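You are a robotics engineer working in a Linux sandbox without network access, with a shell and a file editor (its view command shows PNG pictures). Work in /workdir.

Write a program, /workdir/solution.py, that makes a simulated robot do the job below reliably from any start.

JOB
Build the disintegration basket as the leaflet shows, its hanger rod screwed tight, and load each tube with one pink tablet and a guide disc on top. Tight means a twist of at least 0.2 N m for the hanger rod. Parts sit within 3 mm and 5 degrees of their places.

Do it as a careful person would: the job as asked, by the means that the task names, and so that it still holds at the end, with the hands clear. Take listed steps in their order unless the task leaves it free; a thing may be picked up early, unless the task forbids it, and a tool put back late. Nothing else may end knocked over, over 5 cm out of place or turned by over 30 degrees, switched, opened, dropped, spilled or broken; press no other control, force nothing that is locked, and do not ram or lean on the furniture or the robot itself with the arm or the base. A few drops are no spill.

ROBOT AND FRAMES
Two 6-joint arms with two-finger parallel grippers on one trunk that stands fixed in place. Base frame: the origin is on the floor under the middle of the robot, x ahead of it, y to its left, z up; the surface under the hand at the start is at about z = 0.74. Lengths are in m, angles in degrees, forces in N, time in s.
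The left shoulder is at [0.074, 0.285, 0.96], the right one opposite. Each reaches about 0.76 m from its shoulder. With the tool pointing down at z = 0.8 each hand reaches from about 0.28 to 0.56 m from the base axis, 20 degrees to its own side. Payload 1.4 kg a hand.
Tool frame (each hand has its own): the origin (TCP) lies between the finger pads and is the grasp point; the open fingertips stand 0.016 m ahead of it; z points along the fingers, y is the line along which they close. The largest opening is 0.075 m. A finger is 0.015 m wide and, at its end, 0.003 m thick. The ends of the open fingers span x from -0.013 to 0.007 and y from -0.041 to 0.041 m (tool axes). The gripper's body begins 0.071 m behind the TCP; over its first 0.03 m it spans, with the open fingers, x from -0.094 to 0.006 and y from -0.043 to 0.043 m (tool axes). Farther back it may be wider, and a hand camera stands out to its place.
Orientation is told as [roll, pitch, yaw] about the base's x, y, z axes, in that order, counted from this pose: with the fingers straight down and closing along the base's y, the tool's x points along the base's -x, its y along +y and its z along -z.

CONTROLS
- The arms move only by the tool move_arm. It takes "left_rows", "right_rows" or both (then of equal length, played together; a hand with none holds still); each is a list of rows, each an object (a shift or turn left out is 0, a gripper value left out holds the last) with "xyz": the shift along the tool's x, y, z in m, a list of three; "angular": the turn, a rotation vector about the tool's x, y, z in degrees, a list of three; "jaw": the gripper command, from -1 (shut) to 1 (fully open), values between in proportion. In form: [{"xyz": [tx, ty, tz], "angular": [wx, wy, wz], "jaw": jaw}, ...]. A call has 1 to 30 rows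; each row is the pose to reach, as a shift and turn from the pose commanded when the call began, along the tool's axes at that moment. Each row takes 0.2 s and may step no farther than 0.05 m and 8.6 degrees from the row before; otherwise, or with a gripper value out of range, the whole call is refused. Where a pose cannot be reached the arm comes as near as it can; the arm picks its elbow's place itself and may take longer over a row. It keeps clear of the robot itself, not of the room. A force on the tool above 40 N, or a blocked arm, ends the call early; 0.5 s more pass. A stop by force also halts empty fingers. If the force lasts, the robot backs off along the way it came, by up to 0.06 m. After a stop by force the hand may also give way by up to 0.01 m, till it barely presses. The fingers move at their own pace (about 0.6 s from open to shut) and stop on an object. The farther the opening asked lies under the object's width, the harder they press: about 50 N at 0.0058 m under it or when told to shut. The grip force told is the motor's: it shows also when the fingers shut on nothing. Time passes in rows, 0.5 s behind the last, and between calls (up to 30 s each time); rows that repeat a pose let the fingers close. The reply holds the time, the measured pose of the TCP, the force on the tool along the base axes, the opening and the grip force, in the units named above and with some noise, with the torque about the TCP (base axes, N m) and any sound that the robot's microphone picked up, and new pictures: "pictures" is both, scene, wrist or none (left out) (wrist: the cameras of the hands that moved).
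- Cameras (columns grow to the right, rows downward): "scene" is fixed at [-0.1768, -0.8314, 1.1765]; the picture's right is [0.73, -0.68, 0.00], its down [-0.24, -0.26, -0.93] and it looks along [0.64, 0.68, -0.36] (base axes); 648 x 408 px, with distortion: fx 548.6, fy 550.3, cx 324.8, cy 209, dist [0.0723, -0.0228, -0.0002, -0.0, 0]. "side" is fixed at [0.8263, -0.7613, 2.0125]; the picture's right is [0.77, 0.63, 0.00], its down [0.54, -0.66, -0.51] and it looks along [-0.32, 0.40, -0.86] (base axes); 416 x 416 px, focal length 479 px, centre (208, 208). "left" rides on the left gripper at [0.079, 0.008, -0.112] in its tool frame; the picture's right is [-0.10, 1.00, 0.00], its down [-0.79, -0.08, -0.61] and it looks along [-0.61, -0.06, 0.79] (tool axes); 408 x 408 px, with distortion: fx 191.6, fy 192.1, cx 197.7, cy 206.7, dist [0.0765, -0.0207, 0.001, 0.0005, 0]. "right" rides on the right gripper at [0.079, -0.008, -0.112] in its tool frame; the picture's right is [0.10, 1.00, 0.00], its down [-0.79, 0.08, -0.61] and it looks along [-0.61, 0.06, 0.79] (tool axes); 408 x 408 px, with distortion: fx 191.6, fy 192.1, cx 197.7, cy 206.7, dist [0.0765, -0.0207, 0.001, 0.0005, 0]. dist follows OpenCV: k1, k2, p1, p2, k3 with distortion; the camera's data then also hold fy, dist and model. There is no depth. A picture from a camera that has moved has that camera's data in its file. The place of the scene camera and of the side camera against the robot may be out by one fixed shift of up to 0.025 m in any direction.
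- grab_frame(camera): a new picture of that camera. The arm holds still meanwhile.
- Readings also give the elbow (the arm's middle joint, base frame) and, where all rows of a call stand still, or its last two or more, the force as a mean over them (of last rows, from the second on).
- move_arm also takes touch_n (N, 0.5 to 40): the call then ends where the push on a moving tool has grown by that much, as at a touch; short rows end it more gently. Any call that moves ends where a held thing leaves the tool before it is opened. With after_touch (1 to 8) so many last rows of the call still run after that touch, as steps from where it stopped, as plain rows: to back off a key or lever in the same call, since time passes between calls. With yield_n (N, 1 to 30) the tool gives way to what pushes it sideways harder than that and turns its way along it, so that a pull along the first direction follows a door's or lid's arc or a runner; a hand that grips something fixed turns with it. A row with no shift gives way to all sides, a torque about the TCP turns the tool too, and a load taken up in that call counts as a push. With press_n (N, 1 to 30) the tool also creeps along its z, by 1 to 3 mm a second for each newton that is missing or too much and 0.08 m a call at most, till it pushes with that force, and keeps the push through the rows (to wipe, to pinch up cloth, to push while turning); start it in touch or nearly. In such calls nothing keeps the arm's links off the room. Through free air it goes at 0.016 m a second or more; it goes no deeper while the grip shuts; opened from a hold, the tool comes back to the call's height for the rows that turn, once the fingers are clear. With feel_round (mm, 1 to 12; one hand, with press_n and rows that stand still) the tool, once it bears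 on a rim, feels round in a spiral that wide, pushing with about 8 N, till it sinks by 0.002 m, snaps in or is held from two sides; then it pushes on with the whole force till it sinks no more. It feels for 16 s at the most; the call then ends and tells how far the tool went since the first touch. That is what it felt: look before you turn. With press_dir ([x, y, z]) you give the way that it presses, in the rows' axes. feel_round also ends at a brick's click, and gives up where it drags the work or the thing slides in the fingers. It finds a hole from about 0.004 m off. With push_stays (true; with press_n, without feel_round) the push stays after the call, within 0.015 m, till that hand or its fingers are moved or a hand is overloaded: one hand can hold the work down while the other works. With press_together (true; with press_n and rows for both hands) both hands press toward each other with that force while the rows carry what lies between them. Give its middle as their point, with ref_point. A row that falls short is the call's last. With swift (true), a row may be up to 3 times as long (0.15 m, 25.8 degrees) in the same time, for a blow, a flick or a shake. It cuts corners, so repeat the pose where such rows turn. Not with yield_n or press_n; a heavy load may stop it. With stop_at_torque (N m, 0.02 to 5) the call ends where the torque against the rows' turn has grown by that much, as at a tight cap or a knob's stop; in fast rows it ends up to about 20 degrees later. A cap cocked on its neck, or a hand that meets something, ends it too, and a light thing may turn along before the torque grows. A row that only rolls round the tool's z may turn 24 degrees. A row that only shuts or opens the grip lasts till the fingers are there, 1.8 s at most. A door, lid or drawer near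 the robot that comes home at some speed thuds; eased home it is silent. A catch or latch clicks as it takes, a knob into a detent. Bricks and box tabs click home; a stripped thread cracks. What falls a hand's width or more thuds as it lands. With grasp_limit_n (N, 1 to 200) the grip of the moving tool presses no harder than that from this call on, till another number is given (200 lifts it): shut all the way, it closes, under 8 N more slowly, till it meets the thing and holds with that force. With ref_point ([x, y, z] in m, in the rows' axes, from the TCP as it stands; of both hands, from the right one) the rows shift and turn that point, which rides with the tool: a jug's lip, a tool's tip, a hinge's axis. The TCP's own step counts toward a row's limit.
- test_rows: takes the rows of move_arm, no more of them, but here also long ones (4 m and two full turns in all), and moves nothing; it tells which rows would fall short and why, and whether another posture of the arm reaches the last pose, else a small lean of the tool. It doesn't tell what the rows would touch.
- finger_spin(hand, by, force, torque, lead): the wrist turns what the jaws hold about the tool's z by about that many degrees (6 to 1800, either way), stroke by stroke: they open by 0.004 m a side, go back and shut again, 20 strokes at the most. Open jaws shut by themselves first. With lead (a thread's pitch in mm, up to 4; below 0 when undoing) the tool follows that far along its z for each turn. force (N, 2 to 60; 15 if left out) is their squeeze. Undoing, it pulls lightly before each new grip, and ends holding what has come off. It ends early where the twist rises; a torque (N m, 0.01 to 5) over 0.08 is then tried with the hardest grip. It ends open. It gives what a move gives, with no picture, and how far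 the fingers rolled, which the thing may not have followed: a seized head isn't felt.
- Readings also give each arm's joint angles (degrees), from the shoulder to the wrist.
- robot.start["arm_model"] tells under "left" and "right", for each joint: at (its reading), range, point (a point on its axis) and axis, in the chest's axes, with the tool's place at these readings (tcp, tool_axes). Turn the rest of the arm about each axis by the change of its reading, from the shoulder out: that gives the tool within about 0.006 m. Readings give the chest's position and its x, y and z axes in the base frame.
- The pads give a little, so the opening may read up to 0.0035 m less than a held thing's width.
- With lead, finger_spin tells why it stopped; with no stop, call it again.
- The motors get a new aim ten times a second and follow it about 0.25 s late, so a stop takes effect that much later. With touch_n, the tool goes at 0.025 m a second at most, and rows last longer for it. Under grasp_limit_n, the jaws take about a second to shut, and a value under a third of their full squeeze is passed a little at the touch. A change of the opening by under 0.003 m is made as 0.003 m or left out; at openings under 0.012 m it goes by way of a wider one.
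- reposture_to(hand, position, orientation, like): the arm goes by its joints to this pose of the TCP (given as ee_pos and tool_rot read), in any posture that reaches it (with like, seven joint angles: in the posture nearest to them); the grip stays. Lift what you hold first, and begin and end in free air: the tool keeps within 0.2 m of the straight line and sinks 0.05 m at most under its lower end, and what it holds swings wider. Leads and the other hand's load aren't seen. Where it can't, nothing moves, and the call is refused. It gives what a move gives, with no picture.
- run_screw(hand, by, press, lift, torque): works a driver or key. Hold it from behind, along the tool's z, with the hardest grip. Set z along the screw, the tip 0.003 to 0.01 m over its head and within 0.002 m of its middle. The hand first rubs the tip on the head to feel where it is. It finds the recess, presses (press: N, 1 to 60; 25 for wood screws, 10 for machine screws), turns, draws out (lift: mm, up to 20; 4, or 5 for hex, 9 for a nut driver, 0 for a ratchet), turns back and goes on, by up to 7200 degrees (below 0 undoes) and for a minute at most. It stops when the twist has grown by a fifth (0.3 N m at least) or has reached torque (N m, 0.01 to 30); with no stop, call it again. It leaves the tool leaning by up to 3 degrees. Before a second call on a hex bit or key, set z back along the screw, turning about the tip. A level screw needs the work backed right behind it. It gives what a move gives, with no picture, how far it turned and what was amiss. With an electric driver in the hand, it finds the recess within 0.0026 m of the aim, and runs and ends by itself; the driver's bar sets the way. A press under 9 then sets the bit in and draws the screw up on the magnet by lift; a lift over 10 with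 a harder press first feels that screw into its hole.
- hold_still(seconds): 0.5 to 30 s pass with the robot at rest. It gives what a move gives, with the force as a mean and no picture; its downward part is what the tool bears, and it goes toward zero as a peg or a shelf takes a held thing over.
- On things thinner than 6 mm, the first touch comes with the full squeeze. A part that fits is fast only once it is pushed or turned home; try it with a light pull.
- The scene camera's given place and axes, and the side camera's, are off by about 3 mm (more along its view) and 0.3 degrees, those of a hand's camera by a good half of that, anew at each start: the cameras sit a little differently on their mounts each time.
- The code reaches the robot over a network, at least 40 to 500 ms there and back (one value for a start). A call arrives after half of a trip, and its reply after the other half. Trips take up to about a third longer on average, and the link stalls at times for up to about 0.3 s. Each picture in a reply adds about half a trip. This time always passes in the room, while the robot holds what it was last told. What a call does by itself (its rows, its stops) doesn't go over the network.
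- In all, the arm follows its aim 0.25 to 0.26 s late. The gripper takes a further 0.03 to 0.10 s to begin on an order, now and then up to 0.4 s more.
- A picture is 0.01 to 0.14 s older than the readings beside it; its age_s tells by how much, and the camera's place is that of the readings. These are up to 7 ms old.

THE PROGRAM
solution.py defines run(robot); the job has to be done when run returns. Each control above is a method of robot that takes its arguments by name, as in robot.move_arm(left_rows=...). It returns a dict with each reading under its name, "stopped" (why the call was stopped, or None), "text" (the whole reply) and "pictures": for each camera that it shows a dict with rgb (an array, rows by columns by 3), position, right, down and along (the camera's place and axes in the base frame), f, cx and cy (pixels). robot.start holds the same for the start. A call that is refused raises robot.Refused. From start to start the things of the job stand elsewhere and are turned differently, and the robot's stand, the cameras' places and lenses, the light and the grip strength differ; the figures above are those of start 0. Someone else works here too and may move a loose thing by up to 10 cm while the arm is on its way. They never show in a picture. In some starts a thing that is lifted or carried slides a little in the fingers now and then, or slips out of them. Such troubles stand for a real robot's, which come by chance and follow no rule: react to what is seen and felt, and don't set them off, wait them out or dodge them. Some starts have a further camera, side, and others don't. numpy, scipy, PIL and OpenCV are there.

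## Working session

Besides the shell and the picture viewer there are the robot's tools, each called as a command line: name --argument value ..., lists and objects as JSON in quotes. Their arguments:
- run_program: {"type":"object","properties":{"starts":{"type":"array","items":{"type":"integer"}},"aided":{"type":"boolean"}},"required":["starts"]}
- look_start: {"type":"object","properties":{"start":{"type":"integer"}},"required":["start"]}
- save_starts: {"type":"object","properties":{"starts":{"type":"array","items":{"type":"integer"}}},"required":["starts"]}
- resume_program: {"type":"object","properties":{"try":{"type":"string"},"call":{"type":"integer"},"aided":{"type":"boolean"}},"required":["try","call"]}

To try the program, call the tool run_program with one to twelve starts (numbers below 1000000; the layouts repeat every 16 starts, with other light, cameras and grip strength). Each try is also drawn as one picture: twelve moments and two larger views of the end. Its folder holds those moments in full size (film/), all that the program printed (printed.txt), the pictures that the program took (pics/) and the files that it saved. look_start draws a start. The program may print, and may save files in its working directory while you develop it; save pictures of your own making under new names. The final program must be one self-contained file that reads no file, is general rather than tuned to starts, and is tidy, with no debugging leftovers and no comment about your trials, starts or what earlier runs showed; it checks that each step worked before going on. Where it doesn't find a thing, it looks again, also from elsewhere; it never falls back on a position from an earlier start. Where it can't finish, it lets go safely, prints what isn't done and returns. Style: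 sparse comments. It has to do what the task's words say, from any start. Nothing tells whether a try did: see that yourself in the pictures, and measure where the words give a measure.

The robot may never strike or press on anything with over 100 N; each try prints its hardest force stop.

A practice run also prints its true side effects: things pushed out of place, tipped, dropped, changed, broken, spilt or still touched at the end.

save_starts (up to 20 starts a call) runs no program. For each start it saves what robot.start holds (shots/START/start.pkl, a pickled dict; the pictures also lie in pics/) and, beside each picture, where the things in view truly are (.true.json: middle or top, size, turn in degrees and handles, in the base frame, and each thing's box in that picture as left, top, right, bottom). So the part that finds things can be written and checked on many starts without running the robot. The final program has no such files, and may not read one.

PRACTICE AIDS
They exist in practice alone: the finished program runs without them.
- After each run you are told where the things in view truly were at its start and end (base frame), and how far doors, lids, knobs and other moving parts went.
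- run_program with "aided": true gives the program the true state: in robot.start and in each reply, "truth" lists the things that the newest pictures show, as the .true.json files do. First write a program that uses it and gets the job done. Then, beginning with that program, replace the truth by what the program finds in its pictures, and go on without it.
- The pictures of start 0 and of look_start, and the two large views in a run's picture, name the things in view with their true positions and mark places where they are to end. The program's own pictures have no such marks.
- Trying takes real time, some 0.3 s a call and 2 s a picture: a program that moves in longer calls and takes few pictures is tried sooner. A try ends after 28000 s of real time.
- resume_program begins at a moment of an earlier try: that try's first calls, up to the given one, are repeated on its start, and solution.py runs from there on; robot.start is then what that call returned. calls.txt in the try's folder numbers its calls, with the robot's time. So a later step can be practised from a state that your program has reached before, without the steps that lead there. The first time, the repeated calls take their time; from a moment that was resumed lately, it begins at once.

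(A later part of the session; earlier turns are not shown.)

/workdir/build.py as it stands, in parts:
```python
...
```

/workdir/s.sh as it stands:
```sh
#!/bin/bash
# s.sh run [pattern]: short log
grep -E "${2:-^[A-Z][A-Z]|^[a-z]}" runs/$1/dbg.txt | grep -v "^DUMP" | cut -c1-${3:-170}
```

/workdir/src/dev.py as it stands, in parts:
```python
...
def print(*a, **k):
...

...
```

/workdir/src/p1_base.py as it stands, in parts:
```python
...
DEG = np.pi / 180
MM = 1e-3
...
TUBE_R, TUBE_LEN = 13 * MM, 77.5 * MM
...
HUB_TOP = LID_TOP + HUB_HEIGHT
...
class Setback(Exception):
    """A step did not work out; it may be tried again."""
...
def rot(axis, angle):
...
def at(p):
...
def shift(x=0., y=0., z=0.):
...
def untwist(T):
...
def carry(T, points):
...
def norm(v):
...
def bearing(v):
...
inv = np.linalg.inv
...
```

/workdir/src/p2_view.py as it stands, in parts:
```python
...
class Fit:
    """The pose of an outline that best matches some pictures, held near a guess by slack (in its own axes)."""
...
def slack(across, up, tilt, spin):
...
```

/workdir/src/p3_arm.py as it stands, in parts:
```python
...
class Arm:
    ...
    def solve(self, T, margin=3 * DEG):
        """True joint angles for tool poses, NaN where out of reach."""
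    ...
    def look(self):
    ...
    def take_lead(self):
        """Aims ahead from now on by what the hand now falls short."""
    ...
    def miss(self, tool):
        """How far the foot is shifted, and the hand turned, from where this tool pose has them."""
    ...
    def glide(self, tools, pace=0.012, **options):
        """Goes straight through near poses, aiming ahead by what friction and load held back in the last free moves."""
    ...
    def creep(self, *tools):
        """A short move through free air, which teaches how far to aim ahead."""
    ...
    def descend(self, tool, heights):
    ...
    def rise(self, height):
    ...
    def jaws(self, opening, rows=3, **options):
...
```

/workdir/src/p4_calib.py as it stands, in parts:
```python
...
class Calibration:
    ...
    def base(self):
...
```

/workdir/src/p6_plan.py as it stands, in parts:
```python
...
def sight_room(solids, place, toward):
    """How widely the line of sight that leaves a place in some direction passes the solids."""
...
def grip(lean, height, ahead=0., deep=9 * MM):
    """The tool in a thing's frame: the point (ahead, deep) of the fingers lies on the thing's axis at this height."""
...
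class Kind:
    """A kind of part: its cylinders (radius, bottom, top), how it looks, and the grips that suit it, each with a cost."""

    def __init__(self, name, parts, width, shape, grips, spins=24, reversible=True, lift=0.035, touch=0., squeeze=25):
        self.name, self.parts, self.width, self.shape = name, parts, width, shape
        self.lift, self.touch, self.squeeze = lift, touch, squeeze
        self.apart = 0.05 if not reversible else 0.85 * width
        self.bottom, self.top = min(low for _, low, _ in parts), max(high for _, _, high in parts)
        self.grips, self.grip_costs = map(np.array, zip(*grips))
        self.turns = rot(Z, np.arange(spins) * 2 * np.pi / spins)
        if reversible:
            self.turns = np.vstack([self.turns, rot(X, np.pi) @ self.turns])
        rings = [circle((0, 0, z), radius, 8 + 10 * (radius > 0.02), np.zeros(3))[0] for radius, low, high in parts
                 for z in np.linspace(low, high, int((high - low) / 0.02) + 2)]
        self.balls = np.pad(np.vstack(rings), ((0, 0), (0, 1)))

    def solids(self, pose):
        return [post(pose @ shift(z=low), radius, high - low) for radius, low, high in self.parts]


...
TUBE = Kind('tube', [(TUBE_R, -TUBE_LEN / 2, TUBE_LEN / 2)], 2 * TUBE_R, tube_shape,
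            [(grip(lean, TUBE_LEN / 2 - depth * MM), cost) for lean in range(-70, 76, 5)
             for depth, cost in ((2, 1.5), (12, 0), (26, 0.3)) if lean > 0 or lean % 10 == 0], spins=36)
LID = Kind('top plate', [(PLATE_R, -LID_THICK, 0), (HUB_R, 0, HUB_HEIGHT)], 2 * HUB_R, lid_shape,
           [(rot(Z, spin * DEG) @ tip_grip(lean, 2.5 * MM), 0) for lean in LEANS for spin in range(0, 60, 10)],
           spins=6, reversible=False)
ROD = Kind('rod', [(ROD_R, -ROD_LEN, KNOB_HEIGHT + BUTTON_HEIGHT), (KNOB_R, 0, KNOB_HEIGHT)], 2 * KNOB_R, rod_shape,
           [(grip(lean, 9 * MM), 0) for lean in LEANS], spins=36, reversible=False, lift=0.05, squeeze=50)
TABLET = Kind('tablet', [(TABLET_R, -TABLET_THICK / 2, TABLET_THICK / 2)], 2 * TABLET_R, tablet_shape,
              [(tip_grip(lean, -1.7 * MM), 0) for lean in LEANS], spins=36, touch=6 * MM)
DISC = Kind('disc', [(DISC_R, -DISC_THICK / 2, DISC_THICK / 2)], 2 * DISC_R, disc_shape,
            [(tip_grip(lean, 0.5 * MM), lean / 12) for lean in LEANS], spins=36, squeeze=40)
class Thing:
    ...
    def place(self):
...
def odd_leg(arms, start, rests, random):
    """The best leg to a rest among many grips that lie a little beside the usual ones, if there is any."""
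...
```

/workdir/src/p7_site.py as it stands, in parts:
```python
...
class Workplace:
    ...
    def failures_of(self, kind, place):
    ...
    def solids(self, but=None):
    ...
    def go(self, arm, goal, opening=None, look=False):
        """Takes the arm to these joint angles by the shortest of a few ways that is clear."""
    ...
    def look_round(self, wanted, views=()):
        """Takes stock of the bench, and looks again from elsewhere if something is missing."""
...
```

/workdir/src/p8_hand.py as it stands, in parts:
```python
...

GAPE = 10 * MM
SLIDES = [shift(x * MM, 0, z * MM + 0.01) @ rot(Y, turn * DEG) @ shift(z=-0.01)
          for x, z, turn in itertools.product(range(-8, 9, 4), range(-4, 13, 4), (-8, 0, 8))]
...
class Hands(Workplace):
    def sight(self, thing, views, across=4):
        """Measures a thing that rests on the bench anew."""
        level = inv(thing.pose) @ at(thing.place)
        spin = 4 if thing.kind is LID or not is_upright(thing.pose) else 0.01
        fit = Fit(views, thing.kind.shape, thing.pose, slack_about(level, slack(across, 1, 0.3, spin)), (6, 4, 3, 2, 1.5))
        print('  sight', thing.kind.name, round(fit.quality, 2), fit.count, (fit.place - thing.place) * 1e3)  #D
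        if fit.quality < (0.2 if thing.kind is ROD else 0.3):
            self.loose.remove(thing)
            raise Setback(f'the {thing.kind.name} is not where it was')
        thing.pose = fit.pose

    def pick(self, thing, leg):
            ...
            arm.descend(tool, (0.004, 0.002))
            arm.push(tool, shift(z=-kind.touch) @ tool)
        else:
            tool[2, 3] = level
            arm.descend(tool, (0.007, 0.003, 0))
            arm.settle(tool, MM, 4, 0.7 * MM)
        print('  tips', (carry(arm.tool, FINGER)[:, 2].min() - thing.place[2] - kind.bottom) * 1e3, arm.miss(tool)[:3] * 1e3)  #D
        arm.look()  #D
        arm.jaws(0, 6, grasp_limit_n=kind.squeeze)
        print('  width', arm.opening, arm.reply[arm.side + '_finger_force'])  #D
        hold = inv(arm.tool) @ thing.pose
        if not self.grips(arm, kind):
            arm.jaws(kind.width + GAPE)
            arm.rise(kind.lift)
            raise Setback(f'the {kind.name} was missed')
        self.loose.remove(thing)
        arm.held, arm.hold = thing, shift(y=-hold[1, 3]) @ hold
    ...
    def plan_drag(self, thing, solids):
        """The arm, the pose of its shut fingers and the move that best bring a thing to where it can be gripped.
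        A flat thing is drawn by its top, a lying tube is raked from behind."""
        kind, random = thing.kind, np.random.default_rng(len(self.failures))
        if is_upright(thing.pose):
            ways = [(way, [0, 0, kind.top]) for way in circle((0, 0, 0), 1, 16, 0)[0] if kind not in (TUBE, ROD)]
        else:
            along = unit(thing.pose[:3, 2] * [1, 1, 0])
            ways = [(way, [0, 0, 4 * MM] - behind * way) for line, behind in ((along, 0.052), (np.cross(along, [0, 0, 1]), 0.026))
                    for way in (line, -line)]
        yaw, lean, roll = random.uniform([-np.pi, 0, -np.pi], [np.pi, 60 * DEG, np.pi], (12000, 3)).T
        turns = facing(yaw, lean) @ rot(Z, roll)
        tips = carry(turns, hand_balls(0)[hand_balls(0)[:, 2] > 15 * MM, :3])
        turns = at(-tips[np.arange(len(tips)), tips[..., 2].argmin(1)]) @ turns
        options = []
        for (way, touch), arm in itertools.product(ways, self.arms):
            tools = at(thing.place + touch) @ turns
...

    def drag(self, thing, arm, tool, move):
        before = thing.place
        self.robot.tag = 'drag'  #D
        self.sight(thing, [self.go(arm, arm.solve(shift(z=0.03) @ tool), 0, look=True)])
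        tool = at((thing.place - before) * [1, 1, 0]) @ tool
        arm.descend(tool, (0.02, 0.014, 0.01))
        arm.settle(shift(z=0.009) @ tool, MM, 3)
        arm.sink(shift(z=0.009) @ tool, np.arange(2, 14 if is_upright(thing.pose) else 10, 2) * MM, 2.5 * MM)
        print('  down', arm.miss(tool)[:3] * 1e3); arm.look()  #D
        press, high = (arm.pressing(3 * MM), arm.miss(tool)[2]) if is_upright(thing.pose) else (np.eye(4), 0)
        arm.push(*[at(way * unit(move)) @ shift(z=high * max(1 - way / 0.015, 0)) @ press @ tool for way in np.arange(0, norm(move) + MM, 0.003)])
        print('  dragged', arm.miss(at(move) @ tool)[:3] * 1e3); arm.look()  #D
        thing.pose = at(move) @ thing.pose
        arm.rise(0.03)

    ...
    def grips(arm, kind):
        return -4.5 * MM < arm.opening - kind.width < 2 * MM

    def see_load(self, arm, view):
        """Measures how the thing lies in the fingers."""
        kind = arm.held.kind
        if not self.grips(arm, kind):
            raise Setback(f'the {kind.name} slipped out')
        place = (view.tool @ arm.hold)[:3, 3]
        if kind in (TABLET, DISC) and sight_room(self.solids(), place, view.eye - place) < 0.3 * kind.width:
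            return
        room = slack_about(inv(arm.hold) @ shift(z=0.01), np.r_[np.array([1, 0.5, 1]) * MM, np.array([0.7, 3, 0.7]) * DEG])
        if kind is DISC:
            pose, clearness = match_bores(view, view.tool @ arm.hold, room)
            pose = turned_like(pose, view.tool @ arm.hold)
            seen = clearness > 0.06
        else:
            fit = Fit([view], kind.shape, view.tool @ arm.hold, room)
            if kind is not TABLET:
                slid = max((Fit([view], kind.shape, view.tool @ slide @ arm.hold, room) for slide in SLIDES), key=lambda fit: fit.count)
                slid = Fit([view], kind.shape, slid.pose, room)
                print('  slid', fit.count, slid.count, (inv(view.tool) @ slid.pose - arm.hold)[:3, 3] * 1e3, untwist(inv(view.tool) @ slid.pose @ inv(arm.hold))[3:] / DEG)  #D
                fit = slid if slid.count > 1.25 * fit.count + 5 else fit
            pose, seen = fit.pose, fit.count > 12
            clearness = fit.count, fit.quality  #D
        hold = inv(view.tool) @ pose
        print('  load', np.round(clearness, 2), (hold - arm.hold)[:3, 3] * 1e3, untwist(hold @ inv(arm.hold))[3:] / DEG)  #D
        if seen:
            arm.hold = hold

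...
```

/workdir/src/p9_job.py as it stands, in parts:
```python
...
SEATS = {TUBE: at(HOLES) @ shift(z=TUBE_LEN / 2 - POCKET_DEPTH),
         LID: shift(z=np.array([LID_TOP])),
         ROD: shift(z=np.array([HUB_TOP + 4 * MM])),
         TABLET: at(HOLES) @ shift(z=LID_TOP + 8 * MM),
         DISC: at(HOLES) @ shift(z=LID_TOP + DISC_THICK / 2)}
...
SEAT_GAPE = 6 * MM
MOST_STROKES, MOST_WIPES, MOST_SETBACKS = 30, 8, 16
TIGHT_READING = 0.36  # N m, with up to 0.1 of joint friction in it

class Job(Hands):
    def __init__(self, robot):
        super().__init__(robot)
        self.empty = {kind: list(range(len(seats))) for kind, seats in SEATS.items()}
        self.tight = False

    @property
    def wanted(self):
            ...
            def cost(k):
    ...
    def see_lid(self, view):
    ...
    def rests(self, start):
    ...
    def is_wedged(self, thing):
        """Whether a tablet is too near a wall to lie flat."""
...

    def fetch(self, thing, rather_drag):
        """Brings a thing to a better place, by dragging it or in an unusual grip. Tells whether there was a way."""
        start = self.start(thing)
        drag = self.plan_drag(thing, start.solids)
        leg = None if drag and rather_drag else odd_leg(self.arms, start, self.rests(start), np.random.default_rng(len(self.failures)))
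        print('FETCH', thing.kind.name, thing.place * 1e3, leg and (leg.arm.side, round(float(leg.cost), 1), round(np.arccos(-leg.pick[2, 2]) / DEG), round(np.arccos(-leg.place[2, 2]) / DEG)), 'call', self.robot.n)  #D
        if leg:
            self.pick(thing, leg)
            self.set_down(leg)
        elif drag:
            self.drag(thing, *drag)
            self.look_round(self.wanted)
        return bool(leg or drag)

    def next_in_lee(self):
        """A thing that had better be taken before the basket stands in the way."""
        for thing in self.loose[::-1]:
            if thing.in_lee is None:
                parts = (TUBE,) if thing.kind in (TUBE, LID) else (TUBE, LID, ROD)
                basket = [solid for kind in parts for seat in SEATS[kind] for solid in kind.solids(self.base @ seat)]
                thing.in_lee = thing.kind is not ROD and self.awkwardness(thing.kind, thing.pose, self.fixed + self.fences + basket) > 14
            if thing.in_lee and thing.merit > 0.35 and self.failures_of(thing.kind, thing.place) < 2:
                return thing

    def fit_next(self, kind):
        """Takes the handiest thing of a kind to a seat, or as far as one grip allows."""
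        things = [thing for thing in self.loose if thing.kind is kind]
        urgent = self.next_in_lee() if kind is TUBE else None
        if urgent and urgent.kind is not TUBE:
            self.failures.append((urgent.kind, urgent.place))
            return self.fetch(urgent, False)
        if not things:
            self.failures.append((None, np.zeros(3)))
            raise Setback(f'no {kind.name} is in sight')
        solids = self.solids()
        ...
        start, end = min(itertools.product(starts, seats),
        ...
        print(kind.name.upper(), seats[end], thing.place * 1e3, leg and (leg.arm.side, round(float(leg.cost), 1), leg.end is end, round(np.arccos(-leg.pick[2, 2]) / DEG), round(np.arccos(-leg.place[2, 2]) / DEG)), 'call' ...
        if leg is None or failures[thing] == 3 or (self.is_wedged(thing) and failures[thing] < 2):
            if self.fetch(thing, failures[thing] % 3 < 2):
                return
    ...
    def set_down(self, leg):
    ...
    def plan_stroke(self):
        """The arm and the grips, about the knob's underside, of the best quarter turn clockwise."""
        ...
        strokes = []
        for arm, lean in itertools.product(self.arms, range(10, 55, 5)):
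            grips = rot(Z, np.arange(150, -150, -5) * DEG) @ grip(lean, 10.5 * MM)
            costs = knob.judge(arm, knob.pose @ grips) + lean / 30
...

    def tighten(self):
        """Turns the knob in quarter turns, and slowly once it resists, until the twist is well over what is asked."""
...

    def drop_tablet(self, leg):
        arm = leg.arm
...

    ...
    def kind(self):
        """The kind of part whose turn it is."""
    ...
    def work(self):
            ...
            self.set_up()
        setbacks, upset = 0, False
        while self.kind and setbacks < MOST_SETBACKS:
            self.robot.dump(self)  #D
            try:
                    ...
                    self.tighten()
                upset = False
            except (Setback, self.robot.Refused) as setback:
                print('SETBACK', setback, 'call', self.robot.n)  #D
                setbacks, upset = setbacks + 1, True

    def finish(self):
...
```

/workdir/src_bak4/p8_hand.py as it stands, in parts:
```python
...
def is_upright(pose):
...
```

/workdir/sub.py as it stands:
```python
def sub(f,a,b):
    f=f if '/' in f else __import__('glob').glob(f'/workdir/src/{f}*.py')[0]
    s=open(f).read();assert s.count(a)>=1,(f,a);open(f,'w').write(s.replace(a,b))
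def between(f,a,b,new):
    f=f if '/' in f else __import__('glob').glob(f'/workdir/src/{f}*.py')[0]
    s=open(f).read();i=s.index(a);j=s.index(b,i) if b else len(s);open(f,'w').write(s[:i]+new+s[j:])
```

```bash
cd /workdir && ./s.sh 032_start37 '^TUBE|^DRAG|^FETCH|^SETBACK|dragged' 150 | sed 's/ \+/ /g' | head -70; cat t58.py
```

```text
DRAG tablet [ 714.26 -256.28 743.03] 0 inf ()
FETCH tablet [ 714.26 -256.28 743.03] None call 31
DRAG tablet [ 714.26 -256.28 743.03] 0 inf ()
FETCH tablet [ 714.26 -256.28 743.03] None call 31
DRAG tablet [475.57 -58.61 743.1 ] 78 6.038043477901484 ('right', array([-16.67, 24.94, 0. ]), array([ 27.23, 44.69, 96.6 , 10.71, -13.26, -21.
FETCH tablet [475.57 -58.61 743.1 ] ('right', 10.1, 30, 30) call 31
TUBE 4 [709.42 22.58 752.67] None call 62
DRAG tube [709.42 22.58 752.67] 18 12.893564538870496 ('left', array([-74.71, -6.64, 0. ]), array([-26.53, 80.64, 44.33, -1.6 , -1.13, 72.93
FETCH tube [709.42 22.58 752.67] None call 62
 dragged [ 5.38 2.85 -0.13]
TUBE 4 [655.14 21.09 753.02] None call 94
DRAG tube [655.14 21.09 753.02] 20 40.7885457731294 ('right', array([ 8.45, -74.52, -0. ]), array([ 34.82, 75.22, 51.44, -1.03, -2.58, -59.78]
FETCH tube [655.14 21.09 753.02] None call 94
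 dragged [-1.13 -1.59 -8.61]
TUBE 4 [678.04 -28.75 752.77] None call 123
DRAG tube [678.04 -28.75 752.77] 26 37.84603880558172 ('left', array([-12.87, 58.6 , 0. ]), array([-32.91, 81.1 , 42.29, -1.51, 8.16, 64.37]
FETCH tube [678.04 -28.75 752.77] None call 123
 dragged [-2.13 1.31 -8.34]
TUBE 4 [685.33 7.62 753.41] None call 154
DRAG tube [685.33 7.62 753.41] 22 10.56831359382684 ('left', array([-43.53, -11.41, 0. ]), array([-27.56, 74.69, 53.99, -1.72, 1.76, 77.41]
FETCH tube [685.33 7.62 753.41] None call 154
 dragged [ 5.92 3.39 -1.65]
TUBE 4 [656.96 1.08 753.02] None call 184
DRAG tube [656.96 1.08 753.02] 22 40.077336792250534 ('left', array([-5.53, 29.49, 0. ]), array([-32.59, 71.25, 61.08, -9.3 , 4.37, 56.76]),
FETCH tube [656.96 1.08 753.02] None call 184
 dragged [ 0.98 -0.82 -4.01]
TUBE 4 [660.87 23.03 752.9 ] None call 215
DRAG tube [660.87 23.03 752.9 ] 20 41.01474378740327 ('right', array([ 11.25, -89.29, -0. ]), array([ 36.53, 80.36, 39.89, 9.06, 3.26, -68.79
FETCH tube [660.87 23.03 752.9 ] None call 215
 dragged [-2.12 1.65 -8.33]
TUBE 4 [690.01 -46.2 752.72] None call 245
DRAG tube [690.01 -46.2 752.72] 25 15.495331080442666 ('right', array([-25.22, 70.63, 0. ]), array([ 24.06, 76.29, 49.85, 6.66, 14.6 , -77.9
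FETCH tube [690.01 -46.2 752.72] None call 245
 dragged [ 3.92 -1.45 4.5 ]
TUBE 4 [673.12 11.74 752.87] None call 294
DRAG tube [673.12 11.74 752.87] 20 10.82032574487988 ('left', array([-28.35, -9.82, 0. ]), array([-28.44, 76.11, 45.22, 10.24, -3.87, 57.26]
FETCH tube [673.12 11.74 752.87] None call 294
 dragged [ 4.1 5.12 -3.35]
TUBE 4 [740.26 157.48 752.66] None call 325
DRAG tube [740.26 157.48 752.66] 0 inf ()
FETCH tube [740.26 157.48 752.66] ('left', 16.3, 52, 39) call 325
SETBACK the tube is not where it was call 328
TUBE 4 [740.64 157.36 752.63] None call 344
DRAG tube [740.64 157.36 752.63] 0 inf ()
FETCH tube [740.64 157.36 752.63] ('left', 16.4, 45, 48) call 344
TUBE 4 [373.41 -90.03 778.8 ] ('right', 3.3, True, 35, 35) call 369
TUBE 5 [432.78 54. 778.94] ('right', 6.2, True, 40, 40) call 399
TUBE 0 [372.59 344.64 779. ] ('left', 3.5, True, 35, 35) call 472
TUBE 1 [ 664.51 -143.22 778.89] ('right', 4.3, True, 40, 40) call 512
TUBE 2 [578.8 340.71 778.91] ('left', 5.8, True, 40, 40) call 549
TUBE 3 [660.71 7.18 752.65] ('left', 12.7, False, 49, 40) call 598
TUBE 3 [371.95 179.64 779. ] ('right', 5.9, True, 40, 40) call 622
SETBACK the tablet has missed its tube call 835
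SETBACK the tablet was missed call 892
SETBACK the tablet is not where it was call 1009
SETBACK the tablet is not where it was call 1027
DRAG tablet [ 392.64 -165.33 743.18] 126 4.708236332740563 ('right', array([-5.85, 29.42, 0. ]), array([ 22.71, 29.05, 122.81, 6.4 , 0.83, -8
FETCH tablet [ 392.64 -165.33 743.18] None call 1043
 dragged [-2. -1.05 -5.5 ]
SETBACK the tablet was missed call 1086
SETBACK the tablet was missed call 1116
SETBACK the tablet was missed call 1146
DRAG tablet [ 715.3 -256.64 743.13] 29 10.468821839642178 ('right', array([-11.71, 58.85, 0. ]), array([ 3.79, 77.93, 36.97, 22.42, -2.73, 
FETCH tablet [ 715.3 -256.64 743.13] ('right', 11.2, 43, 43) call 1162
SETBACK the tablet is not where it was call 1164
SETBACK the tablet was missed call 1194
DRAG tablet [ 715.06 -256.58 743.14] 27 10.603558923455424 ('right', array([-33.33, 49.89, 0. ]), array([ 9.34, 79.49, 36.44, 20.29, 17.59, 
FETCH tablet [ 715.06 -256.58 743.14] None call 1210
SETBACK the tablet is not where it was call 1213
SETBACK the tablet was missed call 1243
import sys,time
exec(open('off.py').read())
exec(open('t55.py').read().split('rng=')[0].split('\n',2)[2])
for k in map(int,sys.argv[1:]):
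    job=site(k)
    basket=[s for kind in (TUBE,LID,ROD) for p in SEATS[kind] for s in kind.solids(job.base@p)]
    for t in job.loose:
        now=job.awkwardness(t.kind,t.pose,job.solids(t));later=job.awkwardness(t.kind,t.pose,job.fixed+job.fences+(basket if t.kind in(TABLET,DISC) else basket[:6]))
        d=min(s.distance(t.place) for s in job.fixed if s.pose[2,3]+s.half[2]>t.place[2])
        if max(now,later)<8 and d>.009 or t.merit<.3: continue
        print(k,t.kind.name,t.place*1e3,round(now,1),round(later,1),round(d*1e3,1))
        if now>20 or d<.008:
            t0=time.time()
            try: job.plan_drag(t,job.solids(t))
            except Setback as e: print(e)
            print(round(time.time()-t0,1),'s')
            t0=time.time();sol=job.solids(t)
            leg=odd_leg(job.arms,Goal(t.kind,t.pose,sol,t.kind.lift,GAPE,2),rests_for(t.kind,free_spots(job.arms,sol,job.base),sol),np.random.default_rng(0))
            print('  odd',leg and (round(leg.cost,1),leg.arm.side,leg.arm.solve(leg.pick)/DEG,round(np.arccos(-leg.pick[2,2])/DEG),(inv(leg.pick)@t.pose)[:3,3]*1e3,is_upright(leg.end.pose)),round(time.time()-t0,1),'s')
```

look_start --start 37

```text
time: 0.0
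left_ee_pos: [0.2655, 0.0607, 0.9711]
left_tool_rot: [-0.5, 0.1, -0.1]
left_wrist_force: [0.5, -0.9, -0.5]
left_torque: [-0.04, 0.0, 0.0]
left_width: 0.0749
left_finger_force: 0.1
left_joint angles: [43.6, 15.9, 0.0, 88.4, 75.4, 89.6, 43.4]
left_elbow: [0.1268, 0.236, 1.2142]
right_ee_pos: [0.3233, -0.2254, 1.0112]
right_tool_rot: [0.1, 0.2, 0.0]
right_wrist_force: [-0.5, 0.3, -0.8]
right_torque: [-0.02, -0.01, -0.02]
right_width: 0.0749
right_finger_force: 0.1
right_joint angles: [13.5, 10.3, 0.0, 86.3, 83.6, 89.8, 13.5]
right_elbow: [0.1251, -0.2839, 1.2201]
chest position: [0.0001, 0.0, 0.9601]
chest axes: [[1.0, -0.0004, 0.0], [0.0004, 1.0, 0.0], [0.0, 0.0, 1.0]]
pictures: runs/033_start37/pics/000_scene.png, runs/033_start37/pics/000_right.png, runs/033_start37/pics/000_left.png, runs/033_start37/pics/000_side.png
```

View /workdir/runs/033_start37/pics/000_side.png

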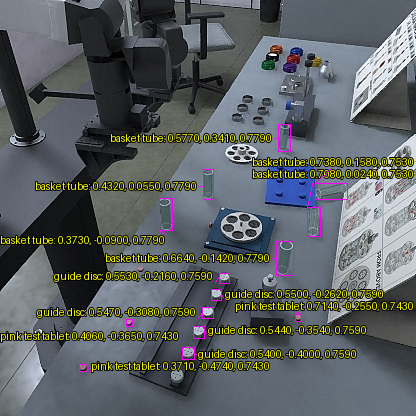

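```bash
cd /workdir && cat t55.py | head -20; cat t47.py; ls v/*.pkl
```

```text
import sys
exec(open('off.py').read())
def site(k):
    return undump(open(f'v/site{k}.pkl','rb').read(),None)
rng=np.random.default_rng(0)
def brute(job,t,mis,gape,n=400000):
    kind=t.kind
    R=rot(Z,rng.uniform(-np.pi,np.pi,n))@rot(Y,-rng.uniform(0,80*DEG,n))@DOWN@rot(Z,rng.uniform(-np.pi,np.pi,n))
    ax=t.pose[:3,2]
    R=R[abs(R[:,:3,1]@ax)<np.sin(mis*DEG)];n=len(R)
    if kind is TUBE:
        s=rng.uniform(-.037,.037,n);deep=rng.uniform(.008,.0135,n);ahead=rng.uniform(-.004,.004,n)
        tools=at(t.place+s[:,None]*ax)@R@shift(-ahead,0,-deep)
    else:
        ahead=rng.uniform(-.004,.005,n);deep=0*ahead+.014
        tools=at(t.place)@R@shift(-ahead,0,-deep);s=ahead
        f=hand_balls(kind.width+gape)[:2*len(FINGER)];f=f[f[:,2]>.009]
        tools=shift(z=t.place[2]+kind.bottom+1.3*MM-carry(tools,f[:,:3])[...,2].min(1))@tools
    out=[]
    for a in job.arms:
import sys,time
exec(open('off.py').read())
print=lambda *a,**k:None
def site(k):
    arms,V,C,T=lay(k)
    job=Job(arms[0].robot);job.arms=arms;job.base=C.base
    job.fixed=[block(C.base@shift(z=-0.02),.6,1.4,.13)]
    job.take_stock(V,job.wanted,True)
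    return job,V,T
if __name__=='__main__':
  ims=[]
  for k in map(int,sys.argv[1:]):
    job,V,T=site(k);arms=job.arms
    with open(f'v/site{k}.pkl','wb') as f:
        for a in arms: a.robot=None;a.reply=None
        job.robot=None;_P(f).dump(job)
    _print('layout',k,'base',job.base[:3,3],[round(norm((job.base[:3,3]-a.root[:3,3])[:2]),2) for a in arms])
    for t in job.loose:
        g=Goal(t.kind,t.pose,job.solids(t),t.kind.lift,GAPE,2,0)
        c=[g.table(a)[0].min() for a in arms];r=[round(float(norm((t.place-a.root[:3,3])[:2])),3) for a in arms]
        near=min(T,key=lambda x:norm(x['p']-t.place))
        if min(c)>5 or t.merit<.4: _print(' ',t.kind.name,t.place*1e3,'up' if is_upright(t.pose) else 'lying',round(t.merit,2),np.round(c,1),r,near['name'][:6],(near['p']-t.place)*1e3,near.get('tilt'))
    p=Plan(V,job.base,-0.3,0.4,0.7)
    im=np.dstack([p.fuse(lambda v,c=c:v.colour[...,c].copy(),TABLE+.01) for c in range(3)])
    im=np.nan_to_num(im)*110
    P=p.point(*np.indices(p.shape),TABLE+.003)
    for s in job.fixed+job.fences+BODY:
        m=np.uint8(s.distance(P)<0);im[(m-cv2.erode(m,np.ones((3,3))))>0]=(255,255,0)
    for a in arms:
        r=norm((P-a.root[:3,3])[...,:2]);im[abs(r-.7)<.001]=(255,0,0)
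    for t in job.loose:
        r,c=p.cell(t.place)[0];cv2.circle(im,(int(c),int(r)),10,(0,255,0),1)
    ims.append(np.ascontiguousarray(im[::-1,::-1]))
  save('v/a.png',tile(ims,2))
v/cal.pkl
v/cal16.pkl
v/gauge.pkl
v/init.pkl
v/joint.pkl
v/joint3.pkl
v/poses.pkl
v/site0.pkl
v/site1.pkl
v/site10.pkl
v/site11.pkl
v/site12.pkl
v/site13.pkl
v/site14.pkl
v/site15.pkl
v/site2.pkl
v/site3.pkl
v/site4.pkl
v/site5.pkl
v/site6.pkl
v/site7.pkl
v/site8.pkl
v/site9.pkl
```

```bash
cd /workdir && grep -l "left the tool\|slipped" runs/*/dbg.txt; grep -H "left the tool\|slipped\|turned in" runs/*/dbg.txt | cut -c1-220 | head -20; grep -H "  slid" runs/0[23]*/dbg.txt | awk '$4>1.25*$3+5' | cut -c1-150 | head
```

```text
runs/027_start32/dbg.txt
runs/030_start48/dbg.txt
runs/027_start32/dbg.txt:SETBACK the left arm was stopped: stopped in row 4 (left hand): the held thing left the tool; the commanded pose is now the measured one call 160
runs/030_start48/dbg.txt:   glide [-3.01  0.12  0.46 -0.32  0.79  0.33] lead [-0.42  5.08  0.6  -0.18 -0.27  0.17] 0.0 [-0.4, 0.4, 2.4] stopped in row 4 (right hand): the held thing left the tool; the commanded pose is n
runs/030_start48/dbg.txt:SETBACK the right arm was stopped: stopped in row 4 (right hand): the held thing left the tool; the commanded pose is now the measured one call 642
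runs/030_start48/dbg.txt:  slid 13 31 [ 2.38 -0.06  6.46] [ 0.57  2.45 -0.58]
runs/030_start49/dbg.txt:  slid 8 36 [ 7.47 -0.09 12.42] [ 0.42 -1.05 -0.29]
runs/030_start49/dbg.txt:  slid 15 41 [2.94 0.46 7.12] [-0.09  0.95  0.06]
runs/030_start49/dbg.txt:  slid 89 117 [ 4.53  0.07 12.98] [ 0.01  1.62 -0.01]
```

```bash
cd /workdir && ./s.sh 027_start32 '^[A-Z][A-Z]' 130 | head -14; python t54.py 027_start32 150 164 tube | cut -c1-130; ./s.sh 030_start48 '^[A-Z][A-Z]' 130 | grep -B2 -A3 "left the" ; python t54.py 030_start48 636 646 tablet disc| cut -c1-150; grep -B12 "slid 8 36\|slid 15 41\|slid 89 117" runs/030_start49/dbg.txt | grep -E "^[A-Z]|slid|width" | cut -c1-120
```

```text
TUBE 4 [ 336.35 -153.92  778.83] ('right', 3.2, True, 35, 35) call 33
SETBACK no clear way call 35
TUBE 4 [436.77 -28.16 778.83] ('right', 3.2, True, 35, 35) call 51
TUBE 5 [ 336.8  -153.67  778.78] ('right', 5.7, True, 35, 35) call 83
SETBACK no clear way call 83
TUBE 5 [552.34  58.11 793.87] ('right', 6.0, True, 35, 35) call 102
SETBACK the tube is not where it was call 106
TUBE 5 [552.34  57.87 793.9 ] ('right', 6.2, True, 35, 35) call 124
SETBACK the tube is not where it was call 127
TUBE 5 [626.82 220.74 778.9 ] ('left', 8.2, True, 50, 50) call 145
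SETBACK the left arm was stopped: stopped in row 4 (left hand): the held thing left the tool; the commanded pose is now the measur
TUBE 5 [678.33  82.05 778.95] ('left', 8.4, True, 50, 50) call 177
TUBE 0 [624.04 160.82 760.17] ('left', 8.6, True, 36, 60) call 219
TUBE 1 [ 336.6  -153.66  778.92] ('right', 3.3, True, 30, 30) call 298
151 at [625.  228.8 815.4] [-1. -0.  1.] 35.9  tube(628,224,779;0) 
152 at [624.5 226.  815.2] [ 5. -0.  0.] 35.9  tube(628,224,779;0) 
153 at [624.8 225.7 814.9] [ 5. -1.  0.] 35.9  tube(628,224,779;0) 
154 at [625.1 225.  812.1] [0. 0. 1.] 35.9  tube(628,224,779;0) 
155 at [624.4 225.2 809.2] [-1.  0.  2.] 35.9  tube(628,224,779;0) 
156 at [624.8 224.8 808.4] [-0.  1.  0.] 35.9  tube(628,224,779;0) 
158 at [624.4 224.5 808.1] [-3.  0.  1.] 24.9  tube(628,224,779;0) 
159 at [621.6 224.3 836.1] [ 0. -0. -1.] 24.9  tube(624,224,806;1) 
160 gate [631.8 170.7 902.6] [ 0. -0. -0.] 0.0  tube(625,164,761;90) stopped in row 4 (left hand): the held thing left the tool; 
161 gate [631.3 171.9 929.7] [ 0.  0. -1.] 0.0  tube(625,164,761;90) 
162 gate [303.8 381.3 979.3] [1. 1. 0.] 0.0  tube(448,175,753;90) 
163 gate [312.6 264.4 979.9] [-1.  1. -0.] 0.0  tube(448,175,753;90) 
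164 gate [261.5 141.1 982.4] [ 2. -0.  0.] 0.0  tube(448,175,753;90) 
TABLET 1 [ 567.61 -214.21  743.02] ('right', 6.3, True, 30, 30) call 594
TABLET 4 [ 726.78 -356.03  743.18] ('right', 9.8, True, 45, 45) call 616
SETBACK the right arm was stopped: stopped in row 4 (right hand): the held thing left the tool; the commanded pose is now the meas
SETBACK no tablet is in sight call 677
SETBACK no tablet is in sight call 717
SETBACK no tablet is in sight call 755
636 low [ 571.1 -130.2  865.8] [ 2. -0.  1.] 11.1  tablet(578,-124,843;0) disc(542,-288,759;0) 
638 low [ 569.6 -127.7  865. ] [ 1. -0. -0.] 11.1  tablet(577,-122,843;0) disc(542,-288,759;0) 
640 low [ 571.2 -127.5  866.4] [0. 1. 1.] 11.1  tablet(578,-121,844;0) disc(542,-288,759;0) 
642 low [ 569.5 -130.7  866.5] [-0.  0.  2.] 0.0  tablet(582,-127,766;131) disc(542,-288,759;0) stopped in row 4 (right hand): the held thing left the
643 low [ 568.4 -126.9  895.3] [-1.  1. -1.] 0.0  tablet(582,-127,766;131) disc(542,-288,759;0) 
644 low [ 328.6 -342.1  977.6] [1. 2. 0.] 0.0  tablet(523,-127,763;0) disc(529,-379,759;0) 
645 low [ 316.7 -214.6  980.5] [0. 1. 1.] 0.0  tablet(525,-95,763;180) disc(542,-288,759;0) 
646 low [239.8 -96.8 981.5] [ 1.  0. -0.] 0.0  tablet(523,-127,763;0) disc(542,-288,759;0) 
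  width 0.0248 21.9
  slid 8 36 [ 7.47 -0.09 12.42] [ 0.42 -1.05 -0.29]
  width 0.0252 20.5
  slid 15 41 [2.94 0.46 7.12] [-0.09  0.95  0.06]
  width 0.025 49.4
  slid 89 117 [ 4.53  0.07 12.98] [ 0.01  1.62 -0.01]
```

```bash
cd /workdir && cp -r src src_bak6 && cat > e.py <<'E'
from sub import *
sub('p9',"grip(lean, 10.5 * MM)","grip(lean, 15 * MM)")
sub('p9',"np.arange(150, -150, -5) * DEG)","np.arange(30, -30, -1) * STROKE_STEP)")
sub('p9',"MOST_STROKES, MOST_WIPES, MOST_SETBACKS = 30, 8, 16\n","STROKE_STEP = 5 * DEG\nMOST_STROKES, MOST_WIPES, MOST_EARLY_DRAGS, MOST_STEPS = 30, 8, 5, 90\n")
between('p9',"    def tighten(self):","    def drop_tablet",'''    def plate_turn(self, view):
        """How far the top plate is turned clockwise from its place."""
        seat = self.base @ SEATS[LID][0]
        fits = [Fit([view], lid_shape, seat @ rot(Z, turn * DEG), slack(2, 2, 0.5, 4)) for turn in (0, -7, -14, -21)]
        print('  turn', [(f.count, round(bearing((inv(seat) @ f.pose)[:3, 0]) / DEG, 1)) for f in fits])  #D
        return -bearing((inv(seat) @ max(fits, key=lambda fit: fit.count).pose)[:3, 0])

    def stroke(self, arm, tools):
        """Turns the knob, slowly once it resists, and back if the top plate comes along. Tells whether to go on."""
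        arm.glide(shift(z=-2 * MM) @ tools[1:], pace=0.035, stop_at_torque=0.25)
        for step in range(norm(untwist(inv(tools) @ arm.tool)[:, 3:]).argmin() + 1, len(tools)):
            arm.glide(tools[[step]], look=True)
            torque, turn = arm.reply[arm.side + '_torque'][2], self.plate_turn(arm.look())
            print('  snug', step, torque)  #D
            if turn > 3.5 * DEG:
                arm.glide(tools[[max(step - round(turn / STROKE_STEP), 0)]])
                return False
            if torque > TIGHT_READING:
                self.tight = True
                return False
        return True

    def tighten(self):
        """Turns the knob in quarter turns until the twist is well over what is asked."""
        arm, grips = self.plan_stroke()
        knob = self.base[:3, 3] + [0, 0, HUB_TOP]
        self.robot.tag = 'knob'  #D
        view = self.go(arm, arm.solve(shift(z=0.04) @ at(knob) @ grips[0]), ROD.width + GAPE, look=True)
        tools = at(carry(self.see_lid(view), knob[None])[0]) @ grips
        arm.descend(tools[0], (0.02, 0.008, 0.003))
        for _ in range(MOST_STROKES):
            arm.creep(shift(z=MM) @ tools[0])
            arm.jaws(0, 4, grasp_limit_n=60)
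            go_on = self.grips(arm, ROD) and self.stroke(arm, tools)
            print('STROKE', _, arm.opening, arm.reply[arm.side + '_torque'], arm.miss(tools[0])[2] * 1e3)  #D
            arm.jaws(ROD.width + GAPE)
            if not go_on:
                break
            arm.glide(tools[::-1], pace=0.035)
        arm.take_lead()
        arm.rise(0.04)
        if not self.tight:
            raise Setback('the rod did not come tight')

''')
# tablets: never close on their faces
sub('p6',"touch=0., squeeze=25):","touch=0., squeeze=25, shut=0.):")
sub('p6',"self.lift, self.touch, self.squeeze = lift, touch, squeeze","self.lift, self.touch, self.squeeze, self.shut = lift, touch, squeeze, shut")
sub('p6',"spins=36, touch=6 * MM)","spins=36, touch=6 * MM, squeeze=20, shut=7.5 * MM)")
sub('p6','''and the grips that suit it, each with a cost."""''','''and the grips that suit it, each with a cost.
    The jaws close on it to shut at the least, so that a tablet on its edge is not crushed."""''')
sub('p8',"arm.jaws(0, 6, grasp_limit_n=kind.squeeze)","arm.jaws(kind.shut, 6, grasp_limit_n=kind.squeeze)")
sub('p8',"return -4.5 * MM < arm.opening - kind.width < 2 * MM","return max(kind.width - 4.5 * MM, kind.shut + 1.5 * MM) < arm.opening < kind.width + 2 * MM")
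# hidden sight
between('p8',"    def sight(self","        level = inv(thing.pose)",'''    def is_hidden(self, thing, place, view):
        return thing.kind in (TABLET, DISC) and sight_room(self.solids(thing), place, view.eye - place) < 0.3 * thing.kind.width

    def sight(self, thing, views, across=4):
        """Measures a thing that rests on the bench anew, unless something stands before it."""
        views = [view for view in views if not self.is_hidden(thing, thing.place, view)]
        if not views:
            print('  sight hidden')  #D
            return
''')
between('p8',"        place = (view.tool @ arm.hold)[:3, 3]\n        if kind in","            return\n        room","        if self.is_hidden(arm.held, (view.tool @ arm.hold)[:3, 3], view):\n")
# raking: the fingers start a little behind the tube
sub('p8',"def drag(self, thing, arm, tool, move):\n        before = thing.place","def drag(self, thing, arm, tool, move):\n        before, length = thing.place, norm(move) + RAKE_GAP * (not is_upright(thing.pose))")
sub('p8',"for way in np.arange(0, norm(move) + MM, 0.003)])","for way in np.arange(0, length + MM, 0.003)])")
sub('p8',"GAPE = 10 * MM\n","GAPE, RAKE_GAP = 10 * MM, 10 * MM\n")
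sub('p8',"for line, behind in ((along, 0.052), (np.cross(along, [0, 0, 1]), 0.026))","for line, behind in ((along, TUBE_LEN / 2), (np.cross(along, [0, 0, 1]), TUBE_R))")
sub('p8',"[0, 0, 4 * MM] - behind * way)","[0, 0, 4 * MM] - (behind + RAKE_GAP + 3 * MM) * way)")
between('p9',"    def fetch(self","    def next_in_lee",'''    def fetch(self, thing):
        """Brings a thing to a better place, in an unusual grip or by dragging it. Tells whether there was a way."""
        start, tries = self.start(thing), self.failures_of(thing.kind, thing.place)
        drag = self.plan_drag(thing, start.solids) if self.is_wedged(thing) or tries % 3 == 0 else None
        leg = None if drag else odd_leg(self.arms, start, self.rests(start), np.random.default_rng(len(self.failures)))
        print('FETCH', thing.kind.name, thing.place * 1e3, leg and (leg.arm.side, round(float(leg.cost), 1), round(np.arccos(-leg.pick[2, 2]) / DEG), round(np.arccos(-leg.place[2, 2]) / DEG)), 'call', self.robot.n)  #D
        if leg:
            self.pick(thing, leg)
            self.set_down(leg)
            return True
        drag = self.plan_drag(thing, start.solids) if drag is None else drag
        if drag:
            self.drags += 1
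            self.drag(thing, *drag)
            self.look_round(self.wanted)
        return bool(drag)

''')
sub('p9',"self.tight = False\n\n    @property","self.tight, self.drags = False, 0\n\n    @property")
sub('p9',"urgent = self.next_in_lee() if kind is TUBE else None","urgent = self.next_in_lee() if kind is TUBE and self.drags < MOST_EARLY_DRAGS else None")
sub('p9',"return self.fetch(urgent, False)","return self.fetch(urgent)")
sub('p9',"if self.fetch(thing, failures[thing] % 3 < 2):","if self.fetch(thing):")
sub('p9',"failures[thing] == 3 or","failures[thing] % 3 == 2 or")
between('p9',"        setbacks, upset = 0, False","            self.robot.dump","        upset = False\n        for _ in range(MOST_STEPS):\n            if self.kind is None:\n                break\n")
sub('p9',"setbacks, upset = setbacks + 1, True","upset = True")
E
python e.py && python build.py dev && grep -n "MOST_SETBACKS" src/p*.py; sed -n '/def plan_drag/,/return best/p' src/p8_hand.py | head -40
```

```text
    def plan_drag(self, thing, solids):
        """The arm, the pose of its shut fingers and the move that best bring a thing to where it can be gripped.
        A flat thing is drawn by its top, a lying tube is raked from behind."""
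        kind, random = thing.kind, np.random.default_rng(len(self.failures))
        if is_upright(thing.pose):
            ways = [(way, [0, 0, kind.top]) for way in circle((0, 0, 0), 1, 16, 0)[0] if kind not in (TUBE, ROD)]
        else:
            along = unit(thing.pose[:3, 2] * [1, 1, 0])
            ways = [(way, [0, 0, 4 * MM] - (behind + RAKE_GAP + 3 * MM) * way) for line, behind in ((along, TUBE_LEN / 2), (np.cross(along, [0, 0, 1]), TUBE_R))
                    for way in (line, -line)]
        yaw, lean, roll = random.uniform([-np.pi, 0, -np.pi], [np.pi, 60 * DEG, np.pi], (12000, 3)).T
        turns = facing(yaw, lean) @ rot(Z, roll)
        tips = carry(turns, hand_balls(0)[hand_balls(0)[:, 2] > 15 * MM, :3])
        turns = at(-tips[np.arange(len(tips)), tips[..., 2].argmin(1)]) @ turns
        options = []
        for (way, touch), arm in itertools.product(ways, self.arms):
            tools = at(thing.place + touch) @ turns
            tools = tools[arm.reaches(tools)][:500]
            costs = np.zeros(len(tools))
            for length in np.arange(0, 0.091, 0.015):
                pose, raised = at(length * way) @ thing.pose, at(length * way + [0, 0, 1.5 * MM])
                if length and (clearance(solids + BODY, raised @ thing.pose[None], kind.balls)[0] < MM or not self.on_bench(pose[:3, 3])):
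                    break
                costs = np.maximum(costs, Goal(kind, pose, solids, 0.03, -kind.width).judge(arm, raised @ tools))
                if not np.isfinite(costs).any():
                    break
                if length > 0.02:
                    options.append((costs.min() + 40 * length, arm, tools[costs.argmin()], length * way))
        best = (np.inf,)
        for cost, arm, tool, move in sorted(options, key=lambda option: option[0]):
            if cost + 3 < best[0]:
                farther = norm((thing.place + move - arm.root[:3, 3])[:2]) - norm((thing.place - arm.root[:3, 3])[:2])
                cost += min(self.awkwardness(kind, at(move) @ thing.pose, solids), 40 + 200 * farther)
                best = min(best, (cost, arm, tool, move), key=lambda option: option[0])
        print('DRAG', kind.name, thing.place * 1e3, len(options), best[0], best[1:] and (best[1].side, best[3] * 1e3, best[1].solve(best[2]) / DEG, round(np.arccos(-best[2][2, 2]) / DEG)))  #D
        return best[1:]
```

run_program --starts '[53,39,41]' --aided true

```text
start 53: the program ran to its end; ended at 5904 s after 2633 calls; force stops 1, the hardest at 40 N; side effects: none; picture: runs/034_start53/film.png
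truly, at the start (base frame, m): basket tube middle [0.432, 0.055, 0.779], turned 114.0 degrees; pink test tablet middle [0.371, -0.474, 0.743], turned 2.0 degrees; guide disc middle [0.553, -0.216, 0.759], turned -94.0 degrees; basket tube middle [0.708, 0.024, 0.753], turned -176.0 degrees; pink test tablet middle [0.474, -0.058, 0.746], turned -90.0 degrees; guide disc middle [0.55, -0.262, 0.759], turned -94.0 degrees; basket tube middle [0.664, -0.142, 0.779], turned 58.0 degrees; pink test tablet middle [0.714, -0.255, 0.743], turned 175.0 degrees; guide disc middle [0.547, -0.308, 0.759], turned -94.0 degrees; basket tube middle [0.738, 0.158, 0.753], turned -53.0 degrees; pink test tablet middle [0.371, -0.235, 0.743], turned 53.0 degrees; guide disc middle [0.544, -0.354, 0.759], turned -94.0 degrees; basket tube middle [0.577, 0.341, 0.779], turned -168.0 degrees; pink test tablet middle [0.406, -0.365, 0.743], turned -32.0 degrees; guide disc middle [0.54, -0.4, 0.759], turned -94.0 degrees; basket tube middle [0.373, -0.09, 0.779], turned 16.0 degrees
truly, at the end (base frame, m): basket tube middle [0.577, -0.044, 0.799], turned 134.0 degrees; pink test tablet middle [0.551, -0.027, 0.763], turned 31.0 degrees; guide disc middle [0.392, -0.178, 0.745], turned -168.0 degrees; basket tube middle [0.55, -0.091, 0.799], turned -26.0 degrees; guide disc middle [0.55, -0.091, 0.776], turned -7.0 degrees; basket tube middle [0.523, -0.044, 0.799], turned 78.0 degrees; pink test tablet middle [0.577, -0.073, 0.763], turned -145.0 degrees; guide disc middle [0.522, -0.075, 0.771], turned -65.0 degrees; basket tube middle [0.55, -0.029, 0.799], turned 128.0 degrees; guide disc middle [0.523, -0.043, 0.771], turned -103.0 degrees; basket tube middle [0.523, -0.075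, 0.799], turned 120.0 degrees; guide disc middle [0.576, -0.044, 0.771], turned -51.0 degrees; basket tube middle [0.577, -0.075, 0.799], turned 4.0 degrees; pink test tablet middle [0.576, -0.042, 0.763], turned 84.0 degrees; guide disc middle [0.55, -0.029, 0.771], turned -32.0 degrees; top plate middle [0.55, -0.059, 0.845], turned 90.0 degrees
undone ['1 x disc to be put in']

start 39: the program ran to its end; ended at 5705 s after 2089 calls; force stops 1, the hardest at 40 N; side effects: none; picture: runs/034_start39/film.png
truly, at the start (base frame, m): basket tube middle [0.382, 0.165, 0.779], turned -8.0 degrees; pink test tablet middle [0.372, 0.054, 0.743], turned -127.0 degrees; guide disc middle [0.44, -0.005, 0.759], turned -90.0 degrees; basket tube middle [0.587, 0.359, 0.787], turned -6.0 degrees; pink test tablet middle [0.575, 0.016, 0.743], turned -107.0 degrees; guide disc middle [0.44, -0.051, 0.759], turned -90.0 degrees; basket tube middle [0.394, 0.424, 0.779], turned -63.0 degrees; pink test tablet middle [0.299, -0.045, 0.743], turned 2.0 degrees; guide disc middle [0.44, -0.097, 0.759], turned -90.0 degrees; basket tube middle [0.421, 0.571, 0.779], turned -144.0 degrees; pink test tablet middle [0.334, -0.277, 0.743], turned 118.0 degrees; guide disc middle [0.44, -0.143, 0.759], turned -90.0 degrees; basket tube middle [0.615, 0.119, 0.779], turned 140.0 degrees; pink test tablet middle [0.621, -0.196, 0.743], turned 103.0 degrees; guide disc middle [0.44, -0.189, 0.759], turned -90.0 degrees; basket tube middle [0.31, 0.06, 0.779], turned 175.0 degrees
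truly, at the end (base frame, m): basket tube middle [0.508, 0.104, 0.802], turned 39.0 degrees; pink test tablet middle [0.527, 0.126, 0.764], turned -114.0 degrees; guide disc middle [0.44, -0.005, 0.759], turned -90.0 degrees; basket tube middle [0.476, 0.147, 0.804], turned -89.0 degrees; pink test tablet middle [0.364, 0.363, 0.743], turned -72.0 degrees; guide disc middle [0.44, -0.051, 0.759], turned -90.0 degrees; basket tube middle [0.483, 0.295, 0.753], turned -122.0 degrees; pink test tablet middle [0.471, 0.15, 0.769], turned 28.0 degrees; guide disc middle [0.44, -0.097, 0.759], turned -90.0 degrees; basket tube middle [0.48, 0.116, 0.804], turned 162.0 degrees; pink test tablet middle [0.334, -0.277, 0.743], turned 118.0 degrees; guide disc middle [0.44, -0.143, 0.759], turned -90.0 degrees; basket tube middle [0.5, 0.166, 0.802], turned -179.0 degrees; pink test tablet middle [0.475, 0.118, 0.769], turned 130.0 degrees; guide disc middle [0.44, -0.189, 0.759], turned -90.0 degrees; basket tube middle [0.533, 0.123, 0.8], turned 141.0 degrees
undone ['3 x tablet to be put in', '6 x disc to be put in']

start 41: the program ran to its end; ended at 1761 s after 961 calls; force stops 0; side effects: none; picture: runs/034_start41/film.png
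truly, at the start (base frame, m): basket tube middle [0.419, 0.123, 0.779], turned 101.0 degrees; pink test tablet middle [0.303, -0.277, 0.743], turned 72.0 degrees; guide disc middle [0.436, -0.283, 0.759], turned -89.0 degrees; basket tube middle [0.373, -0.188, 0.779], turned -53.0 degrees; pink test tablet middle [0.494, -0.293, 0.743], turned -146.0 degrees; guide disc middle [0.437, -0.329, 0.759], turned -89.0 degrees; basket tube middle [0.597, 0.009, 0.779], turned 98.0 degrees; pink test tablet middle [0.48, -0.008, 0.743], turned -21.0 degrees; guide disc middle [0.438, -0.375, 0.759], turned -89.0 degrees; basket tube middle [0.522, 0.294, 0.753], turned -178.0 degrees; pink test tablet middle [0.466, -0.226, 0.743], turned 147.0 degrees; guide disc middle [0.439, -0.421, 0.759], turned -89.0 degrees; basket tube middle [0.653, 0.287, 0.779], turned -169.0 degrees; pink test tablet middle [0.721, -0.394, 0.743], turned 79.0 degrees; guide disc middle [0.44, -0.467, 0.759], turned -89.0 degrees; basket tube middle [0.542, 0.001, 0.779], turned 15.0 degrees
truly, at the end (base frame, m): basket tube middle [0.527, -0.095, 0.799], turned 129.0 degrees; guide disc middle [0.473, -0.095, 0.771], turned 40.0 degrees; basket tube middle [0.526, -0.126, 0.799], turned -55.0 degrees; guide disc middle [0.5, -0.142, 0.771], turned -154.0 degrees; basket tube middle [0.474, -0.095, 0.799], turned 106.0 degrees; guide disc middle [0.501, -0.08, 0.771], turned 28.0 degrees; basket tube middle [0.5, -0.141, 0.799], turned -25.0 degrees; guide disc middle [0.527, -0.095, 0.771], turned -40.0 degrees; basket tube middle [0.472, -0.125, 0.799], turned 121.0 degrees; guide disc middle [0.526, -0.126, 0.771], turned -107.0 degrees; basket tube middle [0.501, -0.079, 0.799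], turned 14.0 degrees; guide disc middle [0.473, -0.126, 0.771], turned -43.0 degrees; top plate middle [0.5, -0.11, 0.845], turned 149.0 degrees; hanger rod middle [0.5, -0.11, 0.83], turned -91.0 degrees; collection cup middle [0.35, 0.426, 0.746], turned -90.0 degrees; tablet board middle [0.408, -0.399, 0.747], turned -89.0 degrees
undone []
```

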